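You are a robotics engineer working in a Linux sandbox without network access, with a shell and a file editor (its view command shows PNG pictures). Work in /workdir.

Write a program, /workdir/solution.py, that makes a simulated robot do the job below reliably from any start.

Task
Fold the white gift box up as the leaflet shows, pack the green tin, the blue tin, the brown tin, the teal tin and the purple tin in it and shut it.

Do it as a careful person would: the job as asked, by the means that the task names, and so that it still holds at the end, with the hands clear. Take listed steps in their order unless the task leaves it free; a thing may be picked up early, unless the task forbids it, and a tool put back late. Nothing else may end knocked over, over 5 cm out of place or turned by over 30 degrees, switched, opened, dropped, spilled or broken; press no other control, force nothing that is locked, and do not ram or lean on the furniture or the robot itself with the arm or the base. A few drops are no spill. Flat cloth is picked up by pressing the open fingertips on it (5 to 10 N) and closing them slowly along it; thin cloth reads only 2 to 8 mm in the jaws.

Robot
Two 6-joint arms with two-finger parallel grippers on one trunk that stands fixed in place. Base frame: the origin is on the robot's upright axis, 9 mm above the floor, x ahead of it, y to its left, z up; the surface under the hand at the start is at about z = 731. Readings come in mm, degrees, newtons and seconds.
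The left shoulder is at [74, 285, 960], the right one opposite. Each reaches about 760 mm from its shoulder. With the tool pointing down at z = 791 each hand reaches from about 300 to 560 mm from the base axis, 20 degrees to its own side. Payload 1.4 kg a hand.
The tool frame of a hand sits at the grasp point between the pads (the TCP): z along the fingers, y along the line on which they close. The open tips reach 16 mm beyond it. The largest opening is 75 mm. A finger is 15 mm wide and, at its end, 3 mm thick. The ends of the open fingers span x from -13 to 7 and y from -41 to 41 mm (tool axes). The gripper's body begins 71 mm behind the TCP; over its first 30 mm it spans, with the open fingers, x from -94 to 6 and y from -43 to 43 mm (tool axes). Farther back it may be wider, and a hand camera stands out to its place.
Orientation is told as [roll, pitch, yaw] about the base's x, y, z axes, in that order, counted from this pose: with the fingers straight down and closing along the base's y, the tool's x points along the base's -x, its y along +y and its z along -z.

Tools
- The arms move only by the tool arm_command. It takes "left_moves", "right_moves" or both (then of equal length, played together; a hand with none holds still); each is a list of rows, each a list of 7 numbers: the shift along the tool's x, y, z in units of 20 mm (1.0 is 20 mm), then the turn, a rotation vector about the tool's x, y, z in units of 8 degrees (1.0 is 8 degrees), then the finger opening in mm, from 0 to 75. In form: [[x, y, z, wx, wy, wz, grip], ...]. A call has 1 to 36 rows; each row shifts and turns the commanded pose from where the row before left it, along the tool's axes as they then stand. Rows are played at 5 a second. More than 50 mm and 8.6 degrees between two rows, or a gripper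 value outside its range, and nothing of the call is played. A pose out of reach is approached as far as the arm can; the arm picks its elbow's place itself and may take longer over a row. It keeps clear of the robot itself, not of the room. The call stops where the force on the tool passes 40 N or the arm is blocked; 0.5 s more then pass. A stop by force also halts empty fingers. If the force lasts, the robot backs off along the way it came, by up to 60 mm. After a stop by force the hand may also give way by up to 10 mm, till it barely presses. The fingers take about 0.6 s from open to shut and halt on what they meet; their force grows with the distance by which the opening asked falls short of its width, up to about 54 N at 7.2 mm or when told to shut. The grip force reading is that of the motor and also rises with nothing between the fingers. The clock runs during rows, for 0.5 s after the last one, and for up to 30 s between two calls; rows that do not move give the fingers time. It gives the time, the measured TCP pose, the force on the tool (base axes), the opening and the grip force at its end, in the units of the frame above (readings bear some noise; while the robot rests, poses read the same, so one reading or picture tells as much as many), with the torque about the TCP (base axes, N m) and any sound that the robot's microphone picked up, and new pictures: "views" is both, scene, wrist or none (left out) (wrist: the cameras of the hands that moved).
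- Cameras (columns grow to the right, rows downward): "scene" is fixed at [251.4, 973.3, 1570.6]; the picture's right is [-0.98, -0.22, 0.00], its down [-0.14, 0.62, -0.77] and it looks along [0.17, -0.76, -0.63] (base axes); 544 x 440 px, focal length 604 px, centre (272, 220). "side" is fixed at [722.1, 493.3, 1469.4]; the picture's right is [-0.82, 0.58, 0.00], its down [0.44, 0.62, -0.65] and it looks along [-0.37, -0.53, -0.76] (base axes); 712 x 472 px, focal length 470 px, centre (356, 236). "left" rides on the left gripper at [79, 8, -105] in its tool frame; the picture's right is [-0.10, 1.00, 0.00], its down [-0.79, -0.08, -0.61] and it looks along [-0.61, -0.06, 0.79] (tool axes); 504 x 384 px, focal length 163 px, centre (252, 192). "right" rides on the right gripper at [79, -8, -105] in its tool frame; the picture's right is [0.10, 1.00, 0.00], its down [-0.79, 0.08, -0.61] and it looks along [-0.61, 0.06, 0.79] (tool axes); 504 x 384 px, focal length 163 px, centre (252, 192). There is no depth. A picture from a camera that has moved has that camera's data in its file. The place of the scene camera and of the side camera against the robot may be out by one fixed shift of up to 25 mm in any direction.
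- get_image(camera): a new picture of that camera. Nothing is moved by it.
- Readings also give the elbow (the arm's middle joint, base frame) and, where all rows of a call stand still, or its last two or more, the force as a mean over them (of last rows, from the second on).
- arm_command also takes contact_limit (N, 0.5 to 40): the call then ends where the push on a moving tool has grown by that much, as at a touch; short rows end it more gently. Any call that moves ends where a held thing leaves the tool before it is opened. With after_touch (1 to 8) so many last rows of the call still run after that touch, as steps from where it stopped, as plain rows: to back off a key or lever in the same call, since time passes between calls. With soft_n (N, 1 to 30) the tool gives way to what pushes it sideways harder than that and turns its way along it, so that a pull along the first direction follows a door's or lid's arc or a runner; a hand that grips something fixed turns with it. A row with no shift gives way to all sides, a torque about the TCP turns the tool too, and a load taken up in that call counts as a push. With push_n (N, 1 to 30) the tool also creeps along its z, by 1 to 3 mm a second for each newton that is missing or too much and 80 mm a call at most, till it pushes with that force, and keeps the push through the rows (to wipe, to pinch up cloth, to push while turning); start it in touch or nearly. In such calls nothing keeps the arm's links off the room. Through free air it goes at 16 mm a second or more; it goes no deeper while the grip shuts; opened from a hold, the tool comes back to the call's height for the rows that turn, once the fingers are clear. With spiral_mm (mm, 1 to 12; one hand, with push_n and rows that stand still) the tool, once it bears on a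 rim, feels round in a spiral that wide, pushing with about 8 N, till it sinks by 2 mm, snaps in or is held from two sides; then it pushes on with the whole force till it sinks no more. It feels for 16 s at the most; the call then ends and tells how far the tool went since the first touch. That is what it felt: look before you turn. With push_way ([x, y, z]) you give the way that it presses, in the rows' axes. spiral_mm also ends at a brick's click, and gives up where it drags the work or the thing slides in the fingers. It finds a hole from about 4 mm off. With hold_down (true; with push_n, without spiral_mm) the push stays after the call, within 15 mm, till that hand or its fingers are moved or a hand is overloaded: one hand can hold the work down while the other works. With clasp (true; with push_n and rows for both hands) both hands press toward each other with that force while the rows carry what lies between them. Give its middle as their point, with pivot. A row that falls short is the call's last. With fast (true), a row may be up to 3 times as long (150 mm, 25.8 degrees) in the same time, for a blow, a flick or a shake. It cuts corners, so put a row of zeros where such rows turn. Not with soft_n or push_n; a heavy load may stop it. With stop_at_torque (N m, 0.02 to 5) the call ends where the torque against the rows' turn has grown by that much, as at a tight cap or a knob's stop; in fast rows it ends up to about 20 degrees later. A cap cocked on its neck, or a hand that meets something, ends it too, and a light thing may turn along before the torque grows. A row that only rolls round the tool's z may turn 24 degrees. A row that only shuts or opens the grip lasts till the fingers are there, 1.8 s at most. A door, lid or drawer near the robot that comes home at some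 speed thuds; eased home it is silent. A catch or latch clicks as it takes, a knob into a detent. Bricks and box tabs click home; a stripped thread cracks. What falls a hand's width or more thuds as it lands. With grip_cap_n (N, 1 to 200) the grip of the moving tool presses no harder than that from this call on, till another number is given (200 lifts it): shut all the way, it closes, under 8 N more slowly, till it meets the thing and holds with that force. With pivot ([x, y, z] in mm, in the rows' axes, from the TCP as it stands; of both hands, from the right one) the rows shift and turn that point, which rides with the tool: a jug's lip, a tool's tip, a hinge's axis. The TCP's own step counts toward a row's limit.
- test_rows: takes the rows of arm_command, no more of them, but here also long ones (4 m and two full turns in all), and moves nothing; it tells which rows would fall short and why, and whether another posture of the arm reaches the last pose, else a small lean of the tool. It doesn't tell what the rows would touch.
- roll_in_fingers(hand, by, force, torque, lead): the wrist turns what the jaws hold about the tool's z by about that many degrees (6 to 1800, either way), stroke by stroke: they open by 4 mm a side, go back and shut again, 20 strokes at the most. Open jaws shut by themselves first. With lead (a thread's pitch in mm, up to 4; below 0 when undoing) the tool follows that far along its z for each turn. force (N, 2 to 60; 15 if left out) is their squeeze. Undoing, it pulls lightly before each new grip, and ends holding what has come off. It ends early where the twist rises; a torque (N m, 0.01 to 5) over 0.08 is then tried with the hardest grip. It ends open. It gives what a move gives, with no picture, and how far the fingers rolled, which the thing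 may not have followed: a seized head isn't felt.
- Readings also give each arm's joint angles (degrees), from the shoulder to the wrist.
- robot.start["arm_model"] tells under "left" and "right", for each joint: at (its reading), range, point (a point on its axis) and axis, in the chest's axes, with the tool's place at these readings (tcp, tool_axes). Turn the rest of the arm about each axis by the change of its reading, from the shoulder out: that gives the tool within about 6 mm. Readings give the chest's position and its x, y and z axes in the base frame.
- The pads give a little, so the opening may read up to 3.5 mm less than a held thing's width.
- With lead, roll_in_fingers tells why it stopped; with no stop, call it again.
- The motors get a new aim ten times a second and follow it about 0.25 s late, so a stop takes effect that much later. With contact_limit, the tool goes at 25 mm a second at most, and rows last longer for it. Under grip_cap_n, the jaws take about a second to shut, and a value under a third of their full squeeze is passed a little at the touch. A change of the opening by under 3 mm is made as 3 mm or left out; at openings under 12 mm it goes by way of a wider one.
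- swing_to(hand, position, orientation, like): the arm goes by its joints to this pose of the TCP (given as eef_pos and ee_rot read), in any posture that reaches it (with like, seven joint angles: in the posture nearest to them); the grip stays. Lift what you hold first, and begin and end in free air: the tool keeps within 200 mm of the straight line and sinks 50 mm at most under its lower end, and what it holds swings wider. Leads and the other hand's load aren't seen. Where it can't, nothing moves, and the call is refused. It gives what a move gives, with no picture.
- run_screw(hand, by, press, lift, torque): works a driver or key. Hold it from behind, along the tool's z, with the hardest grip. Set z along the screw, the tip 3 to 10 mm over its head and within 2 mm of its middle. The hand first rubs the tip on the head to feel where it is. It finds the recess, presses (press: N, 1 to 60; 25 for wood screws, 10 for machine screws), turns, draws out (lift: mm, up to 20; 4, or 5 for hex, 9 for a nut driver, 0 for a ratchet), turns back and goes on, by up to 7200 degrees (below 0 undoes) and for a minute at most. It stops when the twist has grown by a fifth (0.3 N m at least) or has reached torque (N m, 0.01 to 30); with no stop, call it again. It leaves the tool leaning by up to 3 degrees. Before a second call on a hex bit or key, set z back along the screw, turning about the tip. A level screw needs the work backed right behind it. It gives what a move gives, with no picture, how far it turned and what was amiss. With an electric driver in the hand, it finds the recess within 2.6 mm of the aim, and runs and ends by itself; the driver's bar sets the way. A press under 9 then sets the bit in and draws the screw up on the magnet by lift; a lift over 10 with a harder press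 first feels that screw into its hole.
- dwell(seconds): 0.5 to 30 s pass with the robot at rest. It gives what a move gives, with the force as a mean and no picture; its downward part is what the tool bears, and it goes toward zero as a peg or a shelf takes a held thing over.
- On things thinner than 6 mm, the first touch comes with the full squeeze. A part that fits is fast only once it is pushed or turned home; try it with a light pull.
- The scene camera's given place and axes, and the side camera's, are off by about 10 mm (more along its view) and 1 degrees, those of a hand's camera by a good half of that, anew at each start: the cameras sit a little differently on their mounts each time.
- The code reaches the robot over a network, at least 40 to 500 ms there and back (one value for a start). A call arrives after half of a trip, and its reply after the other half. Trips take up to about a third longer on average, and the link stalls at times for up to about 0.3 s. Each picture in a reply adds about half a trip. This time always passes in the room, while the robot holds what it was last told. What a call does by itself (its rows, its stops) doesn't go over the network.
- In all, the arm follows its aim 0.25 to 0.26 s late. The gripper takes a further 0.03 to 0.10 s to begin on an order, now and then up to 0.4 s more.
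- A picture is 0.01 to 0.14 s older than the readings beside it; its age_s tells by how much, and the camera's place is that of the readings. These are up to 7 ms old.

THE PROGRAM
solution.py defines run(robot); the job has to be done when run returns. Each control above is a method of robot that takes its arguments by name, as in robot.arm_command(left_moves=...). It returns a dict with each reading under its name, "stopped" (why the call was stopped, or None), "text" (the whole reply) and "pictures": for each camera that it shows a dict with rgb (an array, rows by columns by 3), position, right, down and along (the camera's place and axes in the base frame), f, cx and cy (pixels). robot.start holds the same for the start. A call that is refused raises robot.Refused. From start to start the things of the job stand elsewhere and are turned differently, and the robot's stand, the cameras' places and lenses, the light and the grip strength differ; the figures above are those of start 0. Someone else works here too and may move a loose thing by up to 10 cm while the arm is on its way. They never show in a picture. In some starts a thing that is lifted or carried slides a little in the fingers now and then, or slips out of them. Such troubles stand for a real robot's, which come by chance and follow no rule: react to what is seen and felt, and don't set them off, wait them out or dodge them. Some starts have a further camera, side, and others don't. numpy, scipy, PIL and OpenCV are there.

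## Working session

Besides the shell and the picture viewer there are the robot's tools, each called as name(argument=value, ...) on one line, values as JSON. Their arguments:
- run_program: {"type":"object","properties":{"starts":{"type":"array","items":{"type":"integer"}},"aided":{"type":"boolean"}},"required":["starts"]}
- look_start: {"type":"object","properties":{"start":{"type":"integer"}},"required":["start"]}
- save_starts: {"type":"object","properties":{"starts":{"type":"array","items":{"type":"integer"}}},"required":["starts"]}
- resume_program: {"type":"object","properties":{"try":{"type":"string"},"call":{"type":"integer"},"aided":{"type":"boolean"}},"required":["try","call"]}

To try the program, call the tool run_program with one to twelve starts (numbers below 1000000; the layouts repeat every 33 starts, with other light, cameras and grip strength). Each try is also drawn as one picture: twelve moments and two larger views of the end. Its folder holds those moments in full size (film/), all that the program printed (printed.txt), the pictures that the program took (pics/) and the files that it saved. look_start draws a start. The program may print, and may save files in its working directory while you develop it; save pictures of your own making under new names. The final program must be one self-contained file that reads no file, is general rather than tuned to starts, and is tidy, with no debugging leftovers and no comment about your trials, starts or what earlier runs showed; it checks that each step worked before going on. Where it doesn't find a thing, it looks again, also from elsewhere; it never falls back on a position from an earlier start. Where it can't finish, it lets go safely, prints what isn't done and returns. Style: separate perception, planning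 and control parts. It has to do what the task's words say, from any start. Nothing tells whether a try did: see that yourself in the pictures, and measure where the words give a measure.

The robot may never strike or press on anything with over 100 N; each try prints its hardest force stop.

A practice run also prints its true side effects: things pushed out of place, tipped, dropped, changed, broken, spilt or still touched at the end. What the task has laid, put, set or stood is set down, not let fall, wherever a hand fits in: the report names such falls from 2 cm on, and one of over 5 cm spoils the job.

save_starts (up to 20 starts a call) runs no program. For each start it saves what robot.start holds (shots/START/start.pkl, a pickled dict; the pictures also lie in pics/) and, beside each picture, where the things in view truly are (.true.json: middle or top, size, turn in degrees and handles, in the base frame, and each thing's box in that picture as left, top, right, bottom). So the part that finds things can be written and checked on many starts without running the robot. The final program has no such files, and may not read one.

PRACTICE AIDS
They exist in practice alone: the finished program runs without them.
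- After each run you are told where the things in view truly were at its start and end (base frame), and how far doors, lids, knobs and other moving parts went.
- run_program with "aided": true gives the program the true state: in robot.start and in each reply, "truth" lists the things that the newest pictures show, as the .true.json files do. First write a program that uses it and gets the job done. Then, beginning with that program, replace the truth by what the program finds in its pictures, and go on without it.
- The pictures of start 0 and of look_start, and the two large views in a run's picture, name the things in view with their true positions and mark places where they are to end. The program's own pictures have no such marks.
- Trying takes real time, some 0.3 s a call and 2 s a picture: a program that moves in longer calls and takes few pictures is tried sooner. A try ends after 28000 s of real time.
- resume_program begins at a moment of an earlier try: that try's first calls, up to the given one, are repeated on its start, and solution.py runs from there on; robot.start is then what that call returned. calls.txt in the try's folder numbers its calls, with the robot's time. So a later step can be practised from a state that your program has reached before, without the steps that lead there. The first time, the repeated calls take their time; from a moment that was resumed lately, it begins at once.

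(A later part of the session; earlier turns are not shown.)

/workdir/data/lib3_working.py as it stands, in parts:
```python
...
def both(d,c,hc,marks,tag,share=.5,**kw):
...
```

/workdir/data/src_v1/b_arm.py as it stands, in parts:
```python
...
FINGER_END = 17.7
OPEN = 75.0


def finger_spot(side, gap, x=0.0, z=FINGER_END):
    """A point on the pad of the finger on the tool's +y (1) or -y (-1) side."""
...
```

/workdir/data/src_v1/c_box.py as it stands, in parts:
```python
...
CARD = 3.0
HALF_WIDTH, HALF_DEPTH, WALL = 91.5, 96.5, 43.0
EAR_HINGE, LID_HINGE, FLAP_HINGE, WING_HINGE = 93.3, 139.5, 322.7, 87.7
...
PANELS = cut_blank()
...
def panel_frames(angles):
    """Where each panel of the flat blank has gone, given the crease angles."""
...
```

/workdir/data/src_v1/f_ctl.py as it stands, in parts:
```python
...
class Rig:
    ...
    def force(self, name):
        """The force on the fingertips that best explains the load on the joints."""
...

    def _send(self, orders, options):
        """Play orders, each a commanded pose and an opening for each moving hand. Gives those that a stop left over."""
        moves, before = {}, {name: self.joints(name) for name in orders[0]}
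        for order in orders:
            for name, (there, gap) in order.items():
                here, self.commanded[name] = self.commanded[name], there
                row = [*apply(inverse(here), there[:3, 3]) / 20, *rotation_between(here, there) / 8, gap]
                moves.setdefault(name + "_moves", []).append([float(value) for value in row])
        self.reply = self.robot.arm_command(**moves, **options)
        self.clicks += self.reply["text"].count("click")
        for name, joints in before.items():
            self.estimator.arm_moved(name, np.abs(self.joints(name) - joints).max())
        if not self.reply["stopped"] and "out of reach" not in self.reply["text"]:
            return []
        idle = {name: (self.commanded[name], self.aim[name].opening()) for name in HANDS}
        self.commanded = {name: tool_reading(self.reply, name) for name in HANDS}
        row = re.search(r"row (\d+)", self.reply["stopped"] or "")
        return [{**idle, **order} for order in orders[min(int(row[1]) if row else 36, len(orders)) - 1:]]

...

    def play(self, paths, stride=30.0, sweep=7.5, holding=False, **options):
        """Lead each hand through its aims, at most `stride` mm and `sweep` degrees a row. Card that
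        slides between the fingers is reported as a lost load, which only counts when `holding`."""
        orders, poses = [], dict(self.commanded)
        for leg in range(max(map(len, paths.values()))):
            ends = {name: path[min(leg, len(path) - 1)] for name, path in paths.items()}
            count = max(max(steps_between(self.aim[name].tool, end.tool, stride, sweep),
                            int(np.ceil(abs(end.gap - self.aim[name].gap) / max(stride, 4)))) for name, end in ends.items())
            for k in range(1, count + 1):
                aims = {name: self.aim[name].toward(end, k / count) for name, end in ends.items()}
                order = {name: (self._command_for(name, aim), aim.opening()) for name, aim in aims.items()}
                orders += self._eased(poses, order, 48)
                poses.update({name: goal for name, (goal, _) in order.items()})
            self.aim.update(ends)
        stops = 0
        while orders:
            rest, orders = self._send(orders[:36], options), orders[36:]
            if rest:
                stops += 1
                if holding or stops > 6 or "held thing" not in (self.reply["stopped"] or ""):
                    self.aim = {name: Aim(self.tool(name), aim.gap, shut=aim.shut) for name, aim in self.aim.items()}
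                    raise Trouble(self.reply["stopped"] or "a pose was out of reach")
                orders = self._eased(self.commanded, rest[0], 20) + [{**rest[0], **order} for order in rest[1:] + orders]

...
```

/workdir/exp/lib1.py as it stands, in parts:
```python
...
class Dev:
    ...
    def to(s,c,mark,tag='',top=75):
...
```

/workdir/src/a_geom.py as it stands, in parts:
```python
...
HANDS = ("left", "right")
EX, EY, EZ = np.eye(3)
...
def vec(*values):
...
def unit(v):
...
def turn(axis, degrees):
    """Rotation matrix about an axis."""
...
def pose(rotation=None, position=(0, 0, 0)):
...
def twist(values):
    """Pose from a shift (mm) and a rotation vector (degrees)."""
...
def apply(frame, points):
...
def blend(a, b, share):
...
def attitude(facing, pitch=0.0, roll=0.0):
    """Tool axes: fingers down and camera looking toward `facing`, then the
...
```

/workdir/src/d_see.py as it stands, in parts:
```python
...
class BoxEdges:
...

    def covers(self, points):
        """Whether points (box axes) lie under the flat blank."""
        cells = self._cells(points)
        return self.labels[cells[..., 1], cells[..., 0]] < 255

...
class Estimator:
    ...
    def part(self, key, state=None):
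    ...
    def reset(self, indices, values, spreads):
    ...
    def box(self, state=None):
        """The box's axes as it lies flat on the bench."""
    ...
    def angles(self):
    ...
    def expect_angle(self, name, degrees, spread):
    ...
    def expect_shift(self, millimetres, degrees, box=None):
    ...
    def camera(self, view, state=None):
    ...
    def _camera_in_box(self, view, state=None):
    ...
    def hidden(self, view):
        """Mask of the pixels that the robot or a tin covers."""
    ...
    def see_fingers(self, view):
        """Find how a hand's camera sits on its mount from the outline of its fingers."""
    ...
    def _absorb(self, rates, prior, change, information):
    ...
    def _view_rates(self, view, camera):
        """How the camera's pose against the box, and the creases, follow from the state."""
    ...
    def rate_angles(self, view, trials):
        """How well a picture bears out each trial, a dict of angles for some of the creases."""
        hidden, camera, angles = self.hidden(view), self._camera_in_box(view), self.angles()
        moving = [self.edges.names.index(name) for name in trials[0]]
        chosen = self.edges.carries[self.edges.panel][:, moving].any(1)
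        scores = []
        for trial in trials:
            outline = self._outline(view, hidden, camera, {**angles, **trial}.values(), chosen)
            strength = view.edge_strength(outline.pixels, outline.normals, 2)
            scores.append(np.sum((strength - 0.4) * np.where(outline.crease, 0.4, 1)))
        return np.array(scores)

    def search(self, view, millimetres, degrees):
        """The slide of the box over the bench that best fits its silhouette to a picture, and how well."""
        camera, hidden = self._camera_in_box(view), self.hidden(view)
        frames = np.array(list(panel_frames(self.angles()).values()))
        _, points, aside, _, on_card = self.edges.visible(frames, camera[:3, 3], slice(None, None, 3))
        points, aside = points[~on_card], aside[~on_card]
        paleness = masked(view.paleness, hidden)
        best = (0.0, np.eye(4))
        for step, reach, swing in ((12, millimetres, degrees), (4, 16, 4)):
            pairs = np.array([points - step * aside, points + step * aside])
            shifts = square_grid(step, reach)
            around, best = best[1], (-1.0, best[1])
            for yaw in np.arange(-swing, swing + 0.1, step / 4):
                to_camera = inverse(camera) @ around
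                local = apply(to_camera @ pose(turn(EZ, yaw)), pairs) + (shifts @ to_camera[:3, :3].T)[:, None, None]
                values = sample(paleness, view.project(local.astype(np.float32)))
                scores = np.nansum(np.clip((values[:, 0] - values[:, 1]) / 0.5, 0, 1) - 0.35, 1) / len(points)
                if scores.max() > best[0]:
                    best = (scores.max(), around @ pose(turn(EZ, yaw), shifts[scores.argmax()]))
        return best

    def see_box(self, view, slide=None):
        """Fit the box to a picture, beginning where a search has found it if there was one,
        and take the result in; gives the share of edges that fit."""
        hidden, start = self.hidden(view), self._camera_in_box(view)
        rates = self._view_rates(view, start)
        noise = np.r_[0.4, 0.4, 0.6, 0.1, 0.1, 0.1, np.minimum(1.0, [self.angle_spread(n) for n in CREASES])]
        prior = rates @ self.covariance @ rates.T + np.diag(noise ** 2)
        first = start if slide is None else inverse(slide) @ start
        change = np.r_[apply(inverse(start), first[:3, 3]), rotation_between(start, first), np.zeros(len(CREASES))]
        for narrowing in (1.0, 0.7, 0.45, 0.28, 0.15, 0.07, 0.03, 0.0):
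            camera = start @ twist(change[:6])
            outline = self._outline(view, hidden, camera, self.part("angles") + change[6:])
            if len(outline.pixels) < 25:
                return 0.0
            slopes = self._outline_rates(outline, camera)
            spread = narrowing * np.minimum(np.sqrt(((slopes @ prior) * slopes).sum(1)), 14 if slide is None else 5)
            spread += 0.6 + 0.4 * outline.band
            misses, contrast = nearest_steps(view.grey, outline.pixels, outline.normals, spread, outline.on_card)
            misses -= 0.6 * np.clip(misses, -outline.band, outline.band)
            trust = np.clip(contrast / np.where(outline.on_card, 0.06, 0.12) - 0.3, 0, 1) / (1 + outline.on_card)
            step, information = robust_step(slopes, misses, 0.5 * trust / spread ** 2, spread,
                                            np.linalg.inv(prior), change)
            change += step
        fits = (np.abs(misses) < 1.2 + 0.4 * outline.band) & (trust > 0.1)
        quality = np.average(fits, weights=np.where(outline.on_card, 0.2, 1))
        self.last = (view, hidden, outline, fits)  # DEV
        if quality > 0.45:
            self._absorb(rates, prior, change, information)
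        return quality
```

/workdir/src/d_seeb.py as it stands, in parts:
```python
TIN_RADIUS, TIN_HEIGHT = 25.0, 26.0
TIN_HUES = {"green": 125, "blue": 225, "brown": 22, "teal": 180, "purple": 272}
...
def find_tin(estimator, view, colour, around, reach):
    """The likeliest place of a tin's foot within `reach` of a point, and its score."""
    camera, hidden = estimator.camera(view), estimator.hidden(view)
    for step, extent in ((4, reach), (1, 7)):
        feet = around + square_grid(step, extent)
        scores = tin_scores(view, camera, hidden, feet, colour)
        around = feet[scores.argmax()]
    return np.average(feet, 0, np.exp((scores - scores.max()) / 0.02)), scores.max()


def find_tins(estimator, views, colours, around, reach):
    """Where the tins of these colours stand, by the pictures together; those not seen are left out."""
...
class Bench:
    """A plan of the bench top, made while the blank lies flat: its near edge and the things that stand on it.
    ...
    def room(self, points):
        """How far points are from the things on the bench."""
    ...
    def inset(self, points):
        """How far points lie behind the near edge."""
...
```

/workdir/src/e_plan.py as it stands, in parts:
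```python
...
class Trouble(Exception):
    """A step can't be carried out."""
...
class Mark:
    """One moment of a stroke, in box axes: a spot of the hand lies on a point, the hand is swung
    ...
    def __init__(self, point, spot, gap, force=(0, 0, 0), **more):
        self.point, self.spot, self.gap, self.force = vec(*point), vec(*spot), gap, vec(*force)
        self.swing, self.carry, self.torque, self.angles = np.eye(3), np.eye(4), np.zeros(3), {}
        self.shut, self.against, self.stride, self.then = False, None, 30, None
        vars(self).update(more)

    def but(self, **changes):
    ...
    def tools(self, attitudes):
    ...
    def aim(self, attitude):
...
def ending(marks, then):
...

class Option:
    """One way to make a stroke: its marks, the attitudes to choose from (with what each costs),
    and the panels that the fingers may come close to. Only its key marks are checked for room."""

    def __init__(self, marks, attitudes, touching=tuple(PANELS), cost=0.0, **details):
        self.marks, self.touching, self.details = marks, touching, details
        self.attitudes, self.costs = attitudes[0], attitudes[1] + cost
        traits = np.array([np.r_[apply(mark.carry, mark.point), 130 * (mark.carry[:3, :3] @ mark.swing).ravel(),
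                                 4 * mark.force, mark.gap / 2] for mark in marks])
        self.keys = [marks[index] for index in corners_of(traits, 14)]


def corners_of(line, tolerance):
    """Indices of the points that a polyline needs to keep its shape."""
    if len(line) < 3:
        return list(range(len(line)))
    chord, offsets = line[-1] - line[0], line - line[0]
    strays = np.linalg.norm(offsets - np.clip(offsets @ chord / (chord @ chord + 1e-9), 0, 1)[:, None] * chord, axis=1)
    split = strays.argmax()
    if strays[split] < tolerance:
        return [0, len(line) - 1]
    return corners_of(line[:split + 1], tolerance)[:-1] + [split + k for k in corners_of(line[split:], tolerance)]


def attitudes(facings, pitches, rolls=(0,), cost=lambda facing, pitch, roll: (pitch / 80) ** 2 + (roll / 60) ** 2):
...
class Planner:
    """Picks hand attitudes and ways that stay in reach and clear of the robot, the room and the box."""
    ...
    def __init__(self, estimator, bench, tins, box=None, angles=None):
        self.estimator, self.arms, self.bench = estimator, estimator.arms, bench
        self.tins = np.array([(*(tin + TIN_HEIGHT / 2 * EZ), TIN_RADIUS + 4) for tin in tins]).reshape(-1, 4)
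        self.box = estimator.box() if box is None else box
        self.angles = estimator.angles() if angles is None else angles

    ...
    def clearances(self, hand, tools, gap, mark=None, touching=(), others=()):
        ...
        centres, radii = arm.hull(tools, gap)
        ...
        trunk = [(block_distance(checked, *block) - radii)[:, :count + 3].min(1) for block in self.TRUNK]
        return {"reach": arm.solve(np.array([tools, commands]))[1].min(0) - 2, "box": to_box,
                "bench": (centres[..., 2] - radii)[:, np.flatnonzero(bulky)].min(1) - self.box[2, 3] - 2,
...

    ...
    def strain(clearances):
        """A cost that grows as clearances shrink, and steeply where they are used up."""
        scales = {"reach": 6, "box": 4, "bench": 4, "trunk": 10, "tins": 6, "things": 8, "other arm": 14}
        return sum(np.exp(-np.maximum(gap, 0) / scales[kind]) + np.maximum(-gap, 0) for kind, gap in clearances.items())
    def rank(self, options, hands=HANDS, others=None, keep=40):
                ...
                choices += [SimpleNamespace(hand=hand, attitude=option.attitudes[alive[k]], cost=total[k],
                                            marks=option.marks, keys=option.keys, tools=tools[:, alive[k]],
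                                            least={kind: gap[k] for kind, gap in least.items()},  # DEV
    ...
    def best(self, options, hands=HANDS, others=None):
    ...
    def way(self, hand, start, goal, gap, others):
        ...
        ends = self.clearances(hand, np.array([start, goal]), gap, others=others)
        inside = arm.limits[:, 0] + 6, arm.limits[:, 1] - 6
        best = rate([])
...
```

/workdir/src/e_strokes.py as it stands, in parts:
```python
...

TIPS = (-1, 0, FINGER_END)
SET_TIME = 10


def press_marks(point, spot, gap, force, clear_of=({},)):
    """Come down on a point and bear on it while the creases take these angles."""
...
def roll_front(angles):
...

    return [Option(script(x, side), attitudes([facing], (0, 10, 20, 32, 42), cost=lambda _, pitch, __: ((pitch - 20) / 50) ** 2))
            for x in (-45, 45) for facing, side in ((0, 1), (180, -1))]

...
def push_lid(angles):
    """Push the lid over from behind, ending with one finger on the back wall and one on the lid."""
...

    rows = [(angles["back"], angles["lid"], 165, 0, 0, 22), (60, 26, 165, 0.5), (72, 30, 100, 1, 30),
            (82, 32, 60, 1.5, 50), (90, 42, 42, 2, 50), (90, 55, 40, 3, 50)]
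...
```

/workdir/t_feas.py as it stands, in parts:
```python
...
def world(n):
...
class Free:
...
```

```bash
paste /tmp/a.txt /tmp/b.txt
```

```text
loose+ -30    -15    0      15     30     45     60     	hem  -30    -15    0      15     30     45     60     
520 21111. 611111 .11111 .11111 ...111 ...100 ..1100 	520 ..1001 .11000 210000 100000 110011 ..112. ...... 
480 110011 211111 111111 .11111 ..1100 ..2100 ..1000 	480 ..0000 .10000 100000 100000 100000 211111 ...... 
440 100001 110111 111111 111110 .11000 ..1000 ..1000 	440 .10000 .10000 100000 000000 000000 100011 ...2.. 
400 000000 100001 111111 111000 110000 .10000 .20000 	400 .00000 .00000 100000 000000 000000 100001 .11111 
360 000000 110111 211222 111110 111000 .10000 .10000 	360 .11111 100000 100000 100000 000000 100011 111111 
320 111111 ...... ...... ...... 111111 100000 .10000 	320 21.... 111110 100000 000000 000011 100111 111112 
280 ...... ...... ...... ...... ...... 111111 711111 	280 ...... 12.... 611111 111111 1112.2 111234 125743 
loose- -30    -15    0      15     30     45     60     	rim  -30    -15    0      15     30     45     60     
520 .21111 ...211 ...... .1112. 111111 100000 100000 	520 111112 433.72 83.54. .7734. 88333. 621122 .21112 
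480 211010 6.1111 .22..2 111111 110100 000000 000000 	480 111111 281222 56..8. .76334 218223 121112 311111 
440 110010 211110 111111 111111 100100 000000 000000 	440 111121 351211 249235 224632 221212 211111 211111 
400 110011 111111 111111 111111 101100 000000 000000 	400 122211 552111 242222 122.23 222111 111111 110011 
360 111111 111111 111111 111111 111111 010000 000000 	360 ...... ...... ...... 113222 111111 111111 111001 
320 111111 975323 ...... 264225 111111 111111 000000 	320 .9.... ...... ...... ...... 111211 111101 100000 
280 .....2 ...... ...... ...... 222... 111122 111001 	280 ...... ...... ...... ...... ...... 111110 100010 
side+ -30    -15    0      15     30     45     60     	llid -30    -15    0      15     30     45     60     
520 .11111 ...211 ...... .1111. 111111 111111 111000 	520 ...111 210000 210000 210000 210000 810000 .5566. 
480 211111 6.1111 222222 111111 111111 111111 110000 	480 .21000 110000 110000 100000 100000 221111 ...... 
440 111111 111111 111111 001111 111111 111000 110000 	440 210000 100000 100000 100000 111101 ...... ...... 
400 111111 111111 111111 011111 111111 110100 100000 	400 100000 100000 100000 000000 1..... ...... ...... 
360 111111 111111 111221 111111 111111 101100 100000 	360 100000 100000 000000 001111 1..... ...... ...... 
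320 111111 111222 222222 112221 111111 111111 111000 	320 000000 000000 000000 01.... 1..... ...... ...... 
280 255222 ...... ...... 5...5. 222226 112111 111100 	280 100000 000000 001000 01.... 1..... ...... ...... 
side- -30    -15    0      15     30     45     60     	back -30    -15    0      15     30     45     60     
520 111111 211111 111111 211111 .21111 ..2111 .31111 	520 ...... ...22. .222.. 212... 3..... ...... ...... 
480 111111 111111 211111 111111 211111 .21111 .21111 	480 .....7 ..222. .212.. 212... 2..... ...... ...... 
440 111111 111111 111221 111111 111111 .11111 .11111 	440 ....3. ..223. 3212.. 122... 22.... ...... ...... 
400 111111 111111 111211 111111 111111 111111 .11111 	400 ...33. ..223. 2212.. 112... 12.... 3..... ...... 
360 111111 111222 233443 222221 111111 111111 211111 	360 ...34. ..226. 3222.. 212... 12.... ...... ...... 
320 211222 ...... ...... ...... 222221 111111 111111 	320 ...349 .434.. 3223.. 222... 2..... 3..... ...... 
280 ...... ...... ...... ...... ...... 222222 111111 	280 ..3334 .336.. .23... 33.... 24.... 3..... ...... 
front ear+ -30    -15    0      15     30     45     60     	wing+ -30    -15    0      15     30     45     60     
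520 ..2111 ...221 ...... ...... ...... ...... ...... 	520 ...... ...... ...... ...... .....2 ..1111 811111 
480 .21111 ...111 ...221 .....2 ...... ...... ...... 	480 ...... ...... ...... ...... ....11 .21111 210011 
440 211100 .11101 ...111 ...211 .....2 ...... 3..... 	440 ...... ...... ...... ...... ...111 .21101 210011 
400 .11000 .11000 .11101 .2.111 .2.211 223.22 111... 	400 ...... ...... ...... ...... ..2111 .11101 211011 
360 .11100 211000 .21000 .11110 .12111 711211 2111.2 	360 ...... ...... ...... ....21 ..2110 .11101 211111 
320 .21100 110000 211000 511101 211111 222211 7227.. 	320 ...... ...... ...... ...211 ..2110 .21100 223211 
280 .81100 110000 110000 .11111 .33... ...... ...... 	280 ...... ...... ...... ...211 ..2110 .22211 ....11 
front ear- -30    -15    0      15     30     45     60     	wing- -30    -15    0      15     30     45     60     
520 ..2111 .11100 .00000 100000 100000 .10000 ...000 	520 ...... ...... ...... ..2111 321111 811111 81122. 
480 ...111 111100 100000 000000 100000 100000 180000 	480 ...... ...... ....22 ..2111 211111 211111 21113. 
440 ...211 211100 100000 000000 000000 100000 100000 	440 ...... ...... ....11 ..1111 221111 321111 21112. 
400 ....22 .21111 111000 000000 000000 000000 100000 	400 ...... ...... ...211 ..2111 ..2111 .21112 421222 
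360 ...... ..6677 111111 110000 000000 000000 101111 	360 ...... .....2 ...211 ...211 ..4111 ..2122 ..2222 
320 ...... ...... 333333 111111 100000 111111 .77.94 	320 ...... ....21 ...411 ...211 ...222 .....2 ....9. 
280 ...... ...... ...... 222222 ...... ...... ...... 	280 ...... ....21 ....21 ....12 ...... ...... ...... 
back ear+ -30    -15    0      15     30     45     60     	flap -30    -15    0      15     30     45     60     
520 ...... ...... .2.2.. 11122. 111112 111111 .112.. 	520 211000 110000 100010 111111 228... ..4222 311111 
480 ...... 2.2... 11122. 111112 111111 111112 2112.. 	480 110000 110000 100111 11112. 132... ..2222 .21111 
440 122... 11112. 11111. 111111 100011 11111. 1112.. 	440 110000 100000 100111 0113.. 1...3. ..5211 .21111 
400 11112. 11111. 101011 000001 000001 11111. 1118.2 	400 100000 100001 000111 011... 1...27 ...211 ..1111 
360 111112 110111 000001 000001 000001 10111. 1118.2 	360 110000 100011 1001.2 11.... 3...2. ...211 ..2111 
320 101111 000001 000001 000000 000011 10011. 111... 	320 110000 110011 111... 13.... ....56 ...722 ..2111 
280 766..3 111111 000000 000000 000011 11118. ...... 	280 111000 111112 123... 2..... .....7 ...962 ...312 
back ear- -30    -15    0      15     30     45     60     	close -30    -15    0      15     30     45     60     
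520 000000 000000 000000 100011 111112 111... ...222 	520 ...... ..1000 ..1000 ..1100 ..1111 ...... ...... 
480 000000 000000 000000 100011 11111. 111... 3..222 	480 ....11 .11000 .10000 .11000 ..1100 ...111 ...... 
440 000000 000000 000000 000011 11112. 112... 3..222 	440 ...110 .10000 .10000 .10000 .11000 ....11 .....2 
400 000000 000000 000001 111111 3222.. ...... ...... 	400 ..1100 .10000 100000 100000 111110 .1..76 .....6 
360 000000 000000 111111 888777 ...... ...... ...... 	360 ..1000 610000 200000 210000 211.71 ...... ...... 
320 000000 111111 444433 ...... ...... ...... ...... 	320 .11000 .10000 .10000 .21111 ...... ...... ...... 
280 766... 222222 ...... ...... ...... ...... ...... 	280 .21000 ..1000 ..1110 ...... ...... ...... ...... 
lfront -30    -15    0      15     30     45     60     	
520 200000 100000 100000 110000 .11000 ..1111 .....2 	
480 100000 100000 100000 100000 110000 .11100 ...111 	
440 100000 000000 000000 000000 100000 210000 2.1110 	
400 000000 000000 000000 000000 000000 100000 111000 	
360 000000 000000 000000 000000 000000 100000 111111 	
320 111... 111110 000000 000000 000000 001110 111221 	
280 ...... 122... 111111 100111 011121 113321 211367 	
```

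```bash
cd /workdir && grep -l drag exp/*.py runs/*/printed.txt; grep -h -B3 -A6 drag exp/e*.py | cut -c1-200 | head -60; for f in $(grep -l drag runs/*/printed.txt | tail -2); do grep -B2 -A3 drag $f | cut -c1-160 | head -30; done
```

```text
runs/011_start25/printed.txt
runs/012_start13/printed.txt
runs/015_start13/printed.txt
   plan left fpr [-100 -0 0] at [-10 70 3] cost 0.00 
5 press | l aim[20 70 3] at[18.3 71.5 3.3] F[-3 1 8] g70 [396 85 740 10 0] 
6 drag | l aim[10 70 3] at[16.8 69.5 4.1] F[4 -1 5] g70 [396 85 740 10 0] 
7 drag | l aim[-0 70 3] at[10.5 68.2 4.5] F[4 1 3] g70 [392 84 740 10 0] 
8 drag | l aim[-10 70 3] at[2.0 67.4 4.8] F[3 -1 7] g70 [386 83 740 10 0] 
9 drag | l aim[-20 70 3] at[-9.3 67.2 4.8] F[2 -0 6] g70 [378 82 740 10 0] 
11 up | l aim[3 70 40] at[6.0 72.1 40.6] F[1 0 -1] g70 [378 82 740 10 0] 
Traceback (most recent call last):
  File "solution.py", line 1033, in run
   plan left fpr [-100 -0 0] at [-10 70 3] cost 0.00 
5 drag | l aim[-20 70 3] at[-8.0 67.1 4.8] F[3 -0 7] g70 [378 82 740 10 0] 
7 up | l aim[3 71 40] at[7.1 73.7 40.1] F[0 0 -1] g70 [378 82 740 10 0] 
for y in (-30,0,30)],[{'side-':120}],0));tell(c,hc) File "solution.py", line 831, in best_pair raise Trouble("the two hands can't get there together") <run_path
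                                                                                                                                                                
```

```bash
cd /workdir && cat > t_tinr.py <<'EOF'
exec(open('/workdir/t_feas.py').read().split("if __name__=='__main__'")[0])
for n in range(32):
    E,B,tins=world(n);o=f'{n:2}'
    for t in tins:
        P=Planner(E,B,[x for x in tins if x is not t],angles=A7);P.box=pose(None,(0,2000,t[2]));q=t-P.box[:3,3]
        m=Mark(q+18*EZ,(-2,0,7),OPEN);opt=[Option([m.but(spot=vec(-2,0,50)),m],attitudes(range(-60,91,10),(0,15,30,40,45,50)),['floor'])]
        try:
            c=P.best(opt);p=np.degrees(np.arccos(-c.attitude[2,2]))
            if p>20 or c.cost>1 or c.hand=='left': o+=f' | {t[:2].round()} {c.hand[0]} p{p:.0f} c{c.cost:.1f}'+''.join(f' {k}={v:.0f}' for k,v in c.least.items() if v<4)
        except OutOfReach:
            P.bench=Free()
            try: c=P.best(opt);w='things'
            except OutOfReach: w='reach'
            o+=f' | {t[:2].round()} NONE {w}'
    print(o)
EOF
python3 t_tinr.py
```

```text
 0 | [ 223. -230.] r p0 c2.2 trunk=-1
 1 | [ 656. -226.] r p30 c0.2
 2 | [643. -70.] r p45 c0.6 | [559. -45.] r p30 c0.2
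 3 | [657.  33.] l p45 c0.4 | [626. -59.] r p40 c0.3
 4 | [664. -98.] r p45 c1.5 things=3 | [ 592. -115.] r p30 c0.2
 5 | [ 685. -129.] r p45 c0.4 | [ 610. -216.] r p30 c0.1
 6 | [358.  40.] l p0 c0.0 | [615.  11.] l p40 c0.3 | [710.  64.] l p50 c1.1
 7 | [514. 105.] l p15 c0.1 | [548. 229.] l p0 c0.0 | [673. 274.] l p40 c0.3 | [654. 425.] l p40 c0.3
 8 | [ 713. -382.] r p50 c0.7 | [ 772. -270.] NONE reach
 9 | [692. -84.] r p45 c0.9 | [702.  26.] NONE reach
10 | [627. -91.] r p30 c0.2 | [ 710. -118.] r p50 c1.0
11 | [715.  22.] NONE reach | [669. 128.] l p40 c3.3 reach=3 things=-1 | [566.  89.] l p30 c0.2
12 | [ 594. -212.] r p30 c0.2 | [ 602. -115.] r p30 c0.2
13 | [ 617. -100.] r p40 c0.3
14 | [ 611. -139.] r p30 c0.2
15 | [ 726. -231.] r p45 c0.6 | [660. -47.] r p45 c0.4
16 | [ 758. -302.] NONE reach | [ 759. -172.] NONE reach
17 | [ 643. -173.] r p40 c0.5 | [ 219. -108.] l p0 c0.4
18 | [391.   9.] l p0 c0.0 | [583. 112.] l p30 c0.1 | [629.  29.] l p40 c0.3 | [697. 105.] l p45 c1.5 things=1
19 | [ 617. -304.] r p30 c0.1 | [ 708. -220.] r p45 c4.6 things=-3
20 | [ 599. -340.] r p30 c0.1
21 | [ 688. -346.] r p40 c0.4
22 | [ 601. -118.] r p30 c0.1 | [555.   6.] l p30 c0.1
23 | [ 213. -191.] l p0 c1.0
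24 | [528. -27.] l p30 c0.1 | [654. -36.] r p40 c0.8
25 | [ 594. -215.] r p30 c0.1 | [ 739. -100.] NONE reach | [ 686. -282.] r p40 c0.3
26 | [ 234. -116.] l p0 c0.3 | [ 666. -208.] r p40 c0.3 | [622. -65.] r p40 c0.3
27 | [598.  41.] l p30 c0.2 | [672. -25.] r p45 c0.9 | [723. 113.] l p50 c1.4 reach=1
28 | [ 641. -176.] r p30 c0.2 | [730. -72.] NONE reach
29 | [ 749. -161.] NONE reach | [ 617. -150.] r p30 c0.1
30 | [678.  99.] NONE things | [572. -30.] r p30 c0.1 | [700.   0.] NONE reach
31 | [664.  49.] l p45 c0.3 | [335.  24.] l p0 c0.0 | [675. 181.] l p40 c0.6
```

```bash
cd /workdir && python3 - <<'EOF'
p='src/e_plan.py';s=open(p).read()
a=s.index('class Option:');b=s.index('def corners_of')
s=s[:a]+'''class Option:
    """One way to make a stroke: its marks, the attitudes to choose from (with what each costs),
    and the panels that the fingers may come close to. It begins at least at the height `hover`,
    and its key marks are the ones checked for room."""

    def __init__(self, marks, attitudes, touching=tuple(PANELS), cost=0.0, hover=75, **details):
        self.hover = marks[0].but(point=np.maximum(marks[0].point, (-1e4, -1e4, hover)), stride=30, then=None)
        self.marks, self.touching, self.details = marks, touching, details
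        self.attitudes, self.costs = attitudes[0], attitudes[1] + cost
        marks = [self.hover] + marks
        traits = np.array([np.r_[apply(mark.carry, mark.point) - mark.spot, 4 * mark.force, mark.gap / 2,
                                 130 * (mark.carry[:3, :3] @ mark.swing).ravel()] for mark in marks])
        self.keys = [marks[index] for index in corners_of(traits, 14)]


'''+s[b:]
s=s.replace('''    split = strays.argmax()
    if strays[split] < tolerance:
        return [0, len(line) - 1]
''','''    split = strays.argmax() if strays.max() > tolerance else len(line) // 2
    if strays.max() <= tolerance and np.linalg.norm(chord[:3]) < 80:
        return [0, len(line) - 1]
''')
s=s.replace("marks=option.marks, keys=option.keys, tools=tools[:, alive[k]],","hover=option.hover, marks=option.marks, keys=option.keys,\n                                            tools=tools[:, alive[k]],")
s=s.replace('''        return {"reach": arm.solve''','''        pressing = mark is not None and mark.force[2] < 0 and mark.point[2] < 10
        return {"edge": self.bench.inset(tools[:, :3] @ (*TIPS, 1)) - 8 + 1e3 * (not pressing),
                "reach": arm.solve''')
s=s.replace('scales = {"reach": 6,','scales = {"edge": 5, "reach": 6,')
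s=s.replace('''        inside = arm.limits''','''        if min(gaps[1] for gaps in ends.values()) < -12:
            raise Trouble(f"the {hand} hand has no room")
        inside = arm.limits''')
open(p,'w').write(s)

p='src/b_arm.py';s=open(p).read()
s=s.replace("OPEN = 75.0\n","TIPS = (-1, 0, FINGER_END)\nOPEN = 75.0\n")
open(p,'w').write(s)

p='src/e_strokes.py';s=open(p).read()
s=s.replace("TIPS = (-1, 0, FINGER_END)\n","")
s=s.replace('''cost=lambda _, pitch, __: ((pitch - 20) / 50) ** 2))
            for x in''','''cost=lambda _, pitch, __: ((pitch - 20) / 50) ** 2),
                   hover=100) for x in''')
a=s.index("    rows = [(angles[\"back\"], angles[\"lid\"], 165")
s=s[:a]+'''    rows = [(60, 26, 165, 0.5), (72, 30, 100, 1, 30), (82, 32, 60, 1.5, 50), (90, 42, 42, 2, 50), (90, 55, 40, 3, 50)]
    rows = [row for row in rows[:-1] if row[0] + row[1] > angles["back"] + angles["lid"]] + rows[-1:]
    first = at(angles["back"], angles["lid"], rows[0][2], 0, *rows[0][4:], out=22)
    poses = attitudes((-12, 0, 12), (0, 15, 30), [-50], lambda facing, pitch, _: abs(facing) / 30 + (pitch / 80) ** 2)
    return [Option([first] + [at(*row) for row in rows], poses, away=(0, 45, 25))]


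def tuck_flap():
    """Bring the lid down with the upper finger while the lower one pushes the flap in behind the
    front wall, then press the lid's front edge home with both."""
    def at(lid, short, gap, lean=30, inward=0.0, down=1.0):
        bent = dict(back=90, lid=lid)
        return Mark(apply(panel_frames(bent)["lid"], (0, FLAP_HINGE - short, 0)), finger_spot(1, gap, -1), gap,
                    (0, inward, -down), swing=turn(EX, lean), angles=bent, stride=10, support=lid < 70)

    rows = [(35, 30, 70, 30, 0, 0), (50, 30, 70), (60, 30, 70), (66, 30, 70),
            *np.linspace((72, 28, 70, 30, 0), (72, 25, 32, 30, 3), 8), (84, 25, 32, 30, 3, 2), (85, 25, 40, 15, 0, 2),
            (86, 25, 50, 0, 0, 2), (86, 22, 50, -15, 0, 2), (87, 16, 0, -15, 0, 2),
            *[(90, 13, 0, 0, 0, force) for force in (3, 5, 7, 9, 12)]]
    marks = ending([at(*row) for row in rows], SET_TIME)
    marks += [at(90, 13, 0, 0, 0, force) for force in (8, 4, 0)] + [at(72, 13, 0, 0, 0, 0)]
    return [Option(marks, attitudes([0], (0, 15, 30), cost=lambda _, pitch, __: (pitch / 40) ** 2))]


def shut_lid(angles):
    return tuck_flap(), push_lid(angles)


def slide_marks(point, gap, force, slide, moves_box):
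    """Bear on a thing with the fingertips and slide it over the bench."""
    marks = press_marks(point, (4, 0, FINGER_END), gap, force)
    carries = [blend(np.eye(4), slide, share) for share in np.linspace(0, 1, 14)]
    drag = 0.28 * force * unit(apply(slide, point) - point)

    def at(carry, load, above=0):
        moved = dict(carry=carry, point=point + above * EZ) if moves_box else dict(point=apply(carry, point + above * EZ))
        return marks[-1].but(force=load, stride=12, **moved)

    return (marks + [at(carry, drag - force * EZ) for carry in carries]
            + [at(slide, -force * share * EZ) for share in (1, 0.5, 0)] + [at(slide, 0 * EZ, 60)])


def slide_blank(slide):
    """One hand on the lid and one on the front end slide the flat blank."""
    poses = attitudes(range(-60, 91, 15), (0, 20, 35, 46), cost=lambda _, pitch, __: (pitch / 50) ** 2)
    flat = ["floor", "front", "rim", "inner", "back", "lid"]
    return [[Option(slide_marks(vec(x, y, CARD), 50, 6, slide, True), poses, flat, abs(x) / 150)
             for x in (-45, 0, 45) for y in places] for places in ((-165, -118, -50), (180, 240, 295))]


def carry_tray(slide):
    """Take the tray by a wall and move it."""
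    def script(x, y, thickness):
        def at(height, gap, share=0.0, shut=False):
            return Mark((x, y, height), (0, 0, FINGER_END), gap, shut=shut, carry=blend(np.eye(4), slide, share), stride=20)

        return ([at(18, 40).but(then="settle"), at(18, thickness)] + ending([at(18, thickness, 0, True)] * 2, "gripped")
                + [at(21, thickness, share, True) for share in np.linspace(0, 1, 12)]
                + [at(18, thickness, 1, True)] * 2 + [at(18, 40, 1), at(95, 40, 1)])

    walls = [(x, -93, 10, (0, 180), 0.3) for x in (-30, 0, 30)]
    walls += [(side * HALF_WIDTH, y, CARD, (90, -90), 0) for side in (1, -1) for y in (-40, 0)]
    return [Option(script(x, y, thickness), attitudes(facings, (0, 15, 30, 42)), cost=cost, hover=90)
            for x, y, thickness, facings, cost in walls]


def carry_tin(start, goal, over_wall):
    """Take a tin from one place of its foot to another, keeping it level and low."""
    def script(turned):
        def at(share, height, gap, stride=30):
            return Mark(start + share * (goal - start) + (16 + height) * EZ, (-2, 0, 8), gap,
                        swing=turn(EZ, share * turned), stride=stride)

        def height(share):
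            near = np.abs(start + share * (goal - start))[:2].max() < HALF_DEPTH + 85
            return 12 + (WALL + CARD if near and over_wall else TIN_HEIGHT)

        return ([at(0, 28, OPEN).but(then="settle"), at(0, 0, OPEN, 12), at(0, 0, 54, 12)]
                + ending([at(0, 0, 44)] * 3, "gripped")
                + ending([at(share, height(share), 44) for share in np.linspace(0, 1, 13)] + [at(1, 32, 44)], "settle")
                + ending([at(1, 8, 44, 12), at(1, -1, 44, 4)], "gripped") + [at(1, 0, 60)] * 2 + [at(1, 75, 60, 20)])

    poses = attitudes(range(-120, 121, 15), (-15, 0, 15, 30, 42))
    return [Option(script(turned), poses, ["floor"], abs(turned) / 200, hover=90) for turned in (0, -40, 40, -80, 80)]


def drag_tin(start, shift):
    """Draw a tin that is too far off for a grip nearer by its top."""
    poses = attitudes(range(-120, 121, 10), (15, 30, 42, 50, 55), (-12, 0, 12))
    return [Option(slide_marks(start + TIN_HEIGHT * EZ + short * unit(shift), 20, 5, pose(None, shift), False), poses,
                   ["floor"], short / 10, hover=70) for short in (3, 10)]
'''
open(p,'w').write(s)

p='src/e_plan.py';s=open(p).read()
s=s.replace("self.shut, self.against, self.stride, self.then = False, None, 30, None","self.shut, self.against, self.stride, self.then, self.support = False, None, 30, None, True")
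open(p,'w').write(s)

p='src/d_see.py';s=open(p).read()
s=s.replace('''    def see_box(self, view, slide=None):
        """Fit the box to a picture, beginning where a search has found it if there was one,
        and take the result in; gives the share of edges that fit."""
''','''    def see_box(self, view, slide=None, without=()):
        """Fit the box, but for what hangs on some creases, to a picture and take the result in, beginning
        where a search has found it if there was one. Gives the share of edges that fit."""
''')
s=s.replace('''self.part("angles") + change[6:])
            if len''','''self.part("angles") + change[6:], ~self.edges.hanging_on(without))
            if len''')
s=s.replace('''            self._absorb(rates, prior, change, information)
        return quality''','''            self._absorb(rates, prior, change, information)
        view.in_box = start @ twist(change[:6]) if quality > 0.45 else start
        return quality''')
s=s.replace('''        rates = self._view_rates(view, start)
''','''        view.in_box, rates = start, self._view_rates(view, start)
''')
s=s.replace('''        view.in_box = start @ twist(change[:6]) if quality > 0.45 else start
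''','''            view.in_box = start @ twist(change[:6])
''')
s=s.replace('''    def covers(self''','''    def hanging_on(self, creases):
        return self.carries[self.panel][:, [self.names.index(name) for name in creases]].any(1)

    def covers(self''')
s=s.replace('''        hidden, camera, angles = self.hidden(view), self._camera_in_box(view), self.angles()
        moving = [self.edges.names.index(name) for name in trials[0]]
        chosen = self.edges.carries[self.edges.panel][:, moving].any(1)
''','''        hidden, camera, angles, chosen = self.hidden(view), view.in_box, self.angles(), self.edges.hanging_on(trials[0])
''')
s=s.replace("def search(self, view, millimetres, degrees):","def search(self, view, millimetres, degrees, without=()):")
s=s.replace("camera[:3, 3], slice(None, None, 3))\n        points, aside = points[~on_card], aside[~on_card]\n","camera[:3, 3], ~self.edges.hanging_on(without))\n        points, aside = points[~on_card][::2], aside[~on_card][::2]\n        if len(points) < 10:\n            return 0.0, np.eye(4)\n")
open(p,'w').write(s)

p='src/f_ctl.py';s=open(p).read()
s=s.replace('''    def play(self, paths, stride=30.0, sweep=7.5, holding=False, **options):
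        """Lead each hand through its aims, at most `stride` mm and `sweep` degrees a row. Card that
        slides between the fingers is reported as a lost load, which only counts when `holding`."""''','''    def play(self, paths, holding=False):
        """Lead each hand through its aims. Card that slides between the fingers is reported
        as a lost load, which only counts when `holding`."""''')
s=s.replace('''end.tool, stride, sweep),
                            int(np.ceil(abs(end.gap - self.aim[name].gap) / max(stride, 4)))) for name, end in ends.items())''','''end.tool, end.stride, 7.5),
                            int(np.ceil(abs(end.gap - self.aim[name].gap) / end.stride))) for name, end in ends.items())''')
s=s.replace("self._send(orders[:36], options)","self._send(orders[:36])").replace("def _send(self, orders, options)","def _send(self, orders)").replace("(**moves, **options)","(**moves)")
open(p,'w').write(s)
EOF
cat > src/d_seec.py <<'EOF'


class Scene:
    """What is known of the box, the tins and the bench, kept up to date from pictures."""

    def __init__(self, estimator):
        self.estimator, self.bench, self.surveyed = estimator, None, []
        self.loose, self.packed = {}, {}

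    def tins(self, but=None):
        """Where the tins' feet are, in base axes."""
        packed = {colour: apply(self.estimator.box(), spot) for colour, spot in self.packed.items()}
        return [place for colour, place in {**self.loose, **packed}.items() if colour != but]

    def find_blank(self, views):
        """Search the whole bench for the flat blank; says whether it was there."""
        estimator = self.estimator
        estimator.reset(estimator.blocks["place"], (400, 100, 740, 0), (1, 1, 10, 1))
        score, slide = max((estimator.search(view, 290, 180) for view in views), key=lambda found: found[0])
        estimator.expect_shift(30, 6, estimator.box() @ slide)
        return score > 0.14

    def survey(self, views):
        """Take in pictures of the flat blank, and draw up the bench and the tins from all so far."""
        estimator = self.estimator
        for view in sorted(views, key=lambda view: -estimator.search(view, 72, 12)[0]):
            if view.name in HANDS:
                estimator.see_fingers(view)
            score, slide = estimator.search(view, 72, 12)
            if score > 0.06 and estimator.see_box(view, slide) > 0.6:
                self.surveyed.append(view)
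        self.loose = find_tins(estimator, self.surveyed, TIN_HUES, apply(estimator.box(), (60, -100, 0)), 460)
        self.bench = Bench(estimator, self.surveyed, self.loose.values())

    def follow_box(self, view, without=()):
        """Take in a picture of the box, which may have been moved; gives the share of edges that fit."""
        estimator = self.estimator
        estimator.clutter = tin_spheres(self.tins())
        estimator.expect_shift(1.5, 0.7)
        here, (there, slide) = estimator.search(view, 0, 0, without)[0], estimator.search(view, 120, 45, without)
        if there > max(0.25, here + 0.12):
            estimator.expect_shift(25, 6, estimator.box() @ slide)
        return estimator.see_box(view, without=without)

    def read_angles(self, views, trials):
        """Take the trial that pictures already followed bear out best."""
        scores = sum(self.estimator.rate_angles(view, trials) for view in views)
        for name, angle in trials[scores.argmax()].items():
            self.estimator.expect_angle(name, angle, 3)

    def follow_tins(self, views):
        """Find the loose tins again, in case one has been moved."""
        if self.loose:
            places = np.array(list(self.loose.values()))
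            middle, reach = (places.max(0) + places.min(0)) / 2, np.ptp(places, axis=0).max() / 2 + 130
            for colour, place in find_tins(self.estimator, views, self.loose, middle, reach).items():
                gaps = {other: np.linalg.norm(place - known) for other, known in self.loose.items()}
                if gaps.pop(colour) > 15 and min(gaps.values(), default=99) > 35:
                    self.loose[colour] = place


def tin_spheres(feet):
    return np.array([(*(foot + TIN_HEIGHT / 2 * EZ), TIN_RADIUS + 4) for foot in feet]).reshape(-1, 4)
EOF
python3 - <<'EOF'
p='/workdir/src/e_plan.py';s=open(p).read()
s=s.replace("np.array([(*(tin + TIN_HEIGHT / 2 * EZ), TIN_RADIUS + 4) for tin in tins]).reshape(-1, 4)","tin_spheres(tins)")
open(p,'w').write(s)
p='/workdir/src/d_seeb.py';s=open(p).read()
s=s.replace("estimator.camera(view)","estimator.box() @ view.in_box")
open(p,'w').write(s)
EOF
```

```text
(no output)
```

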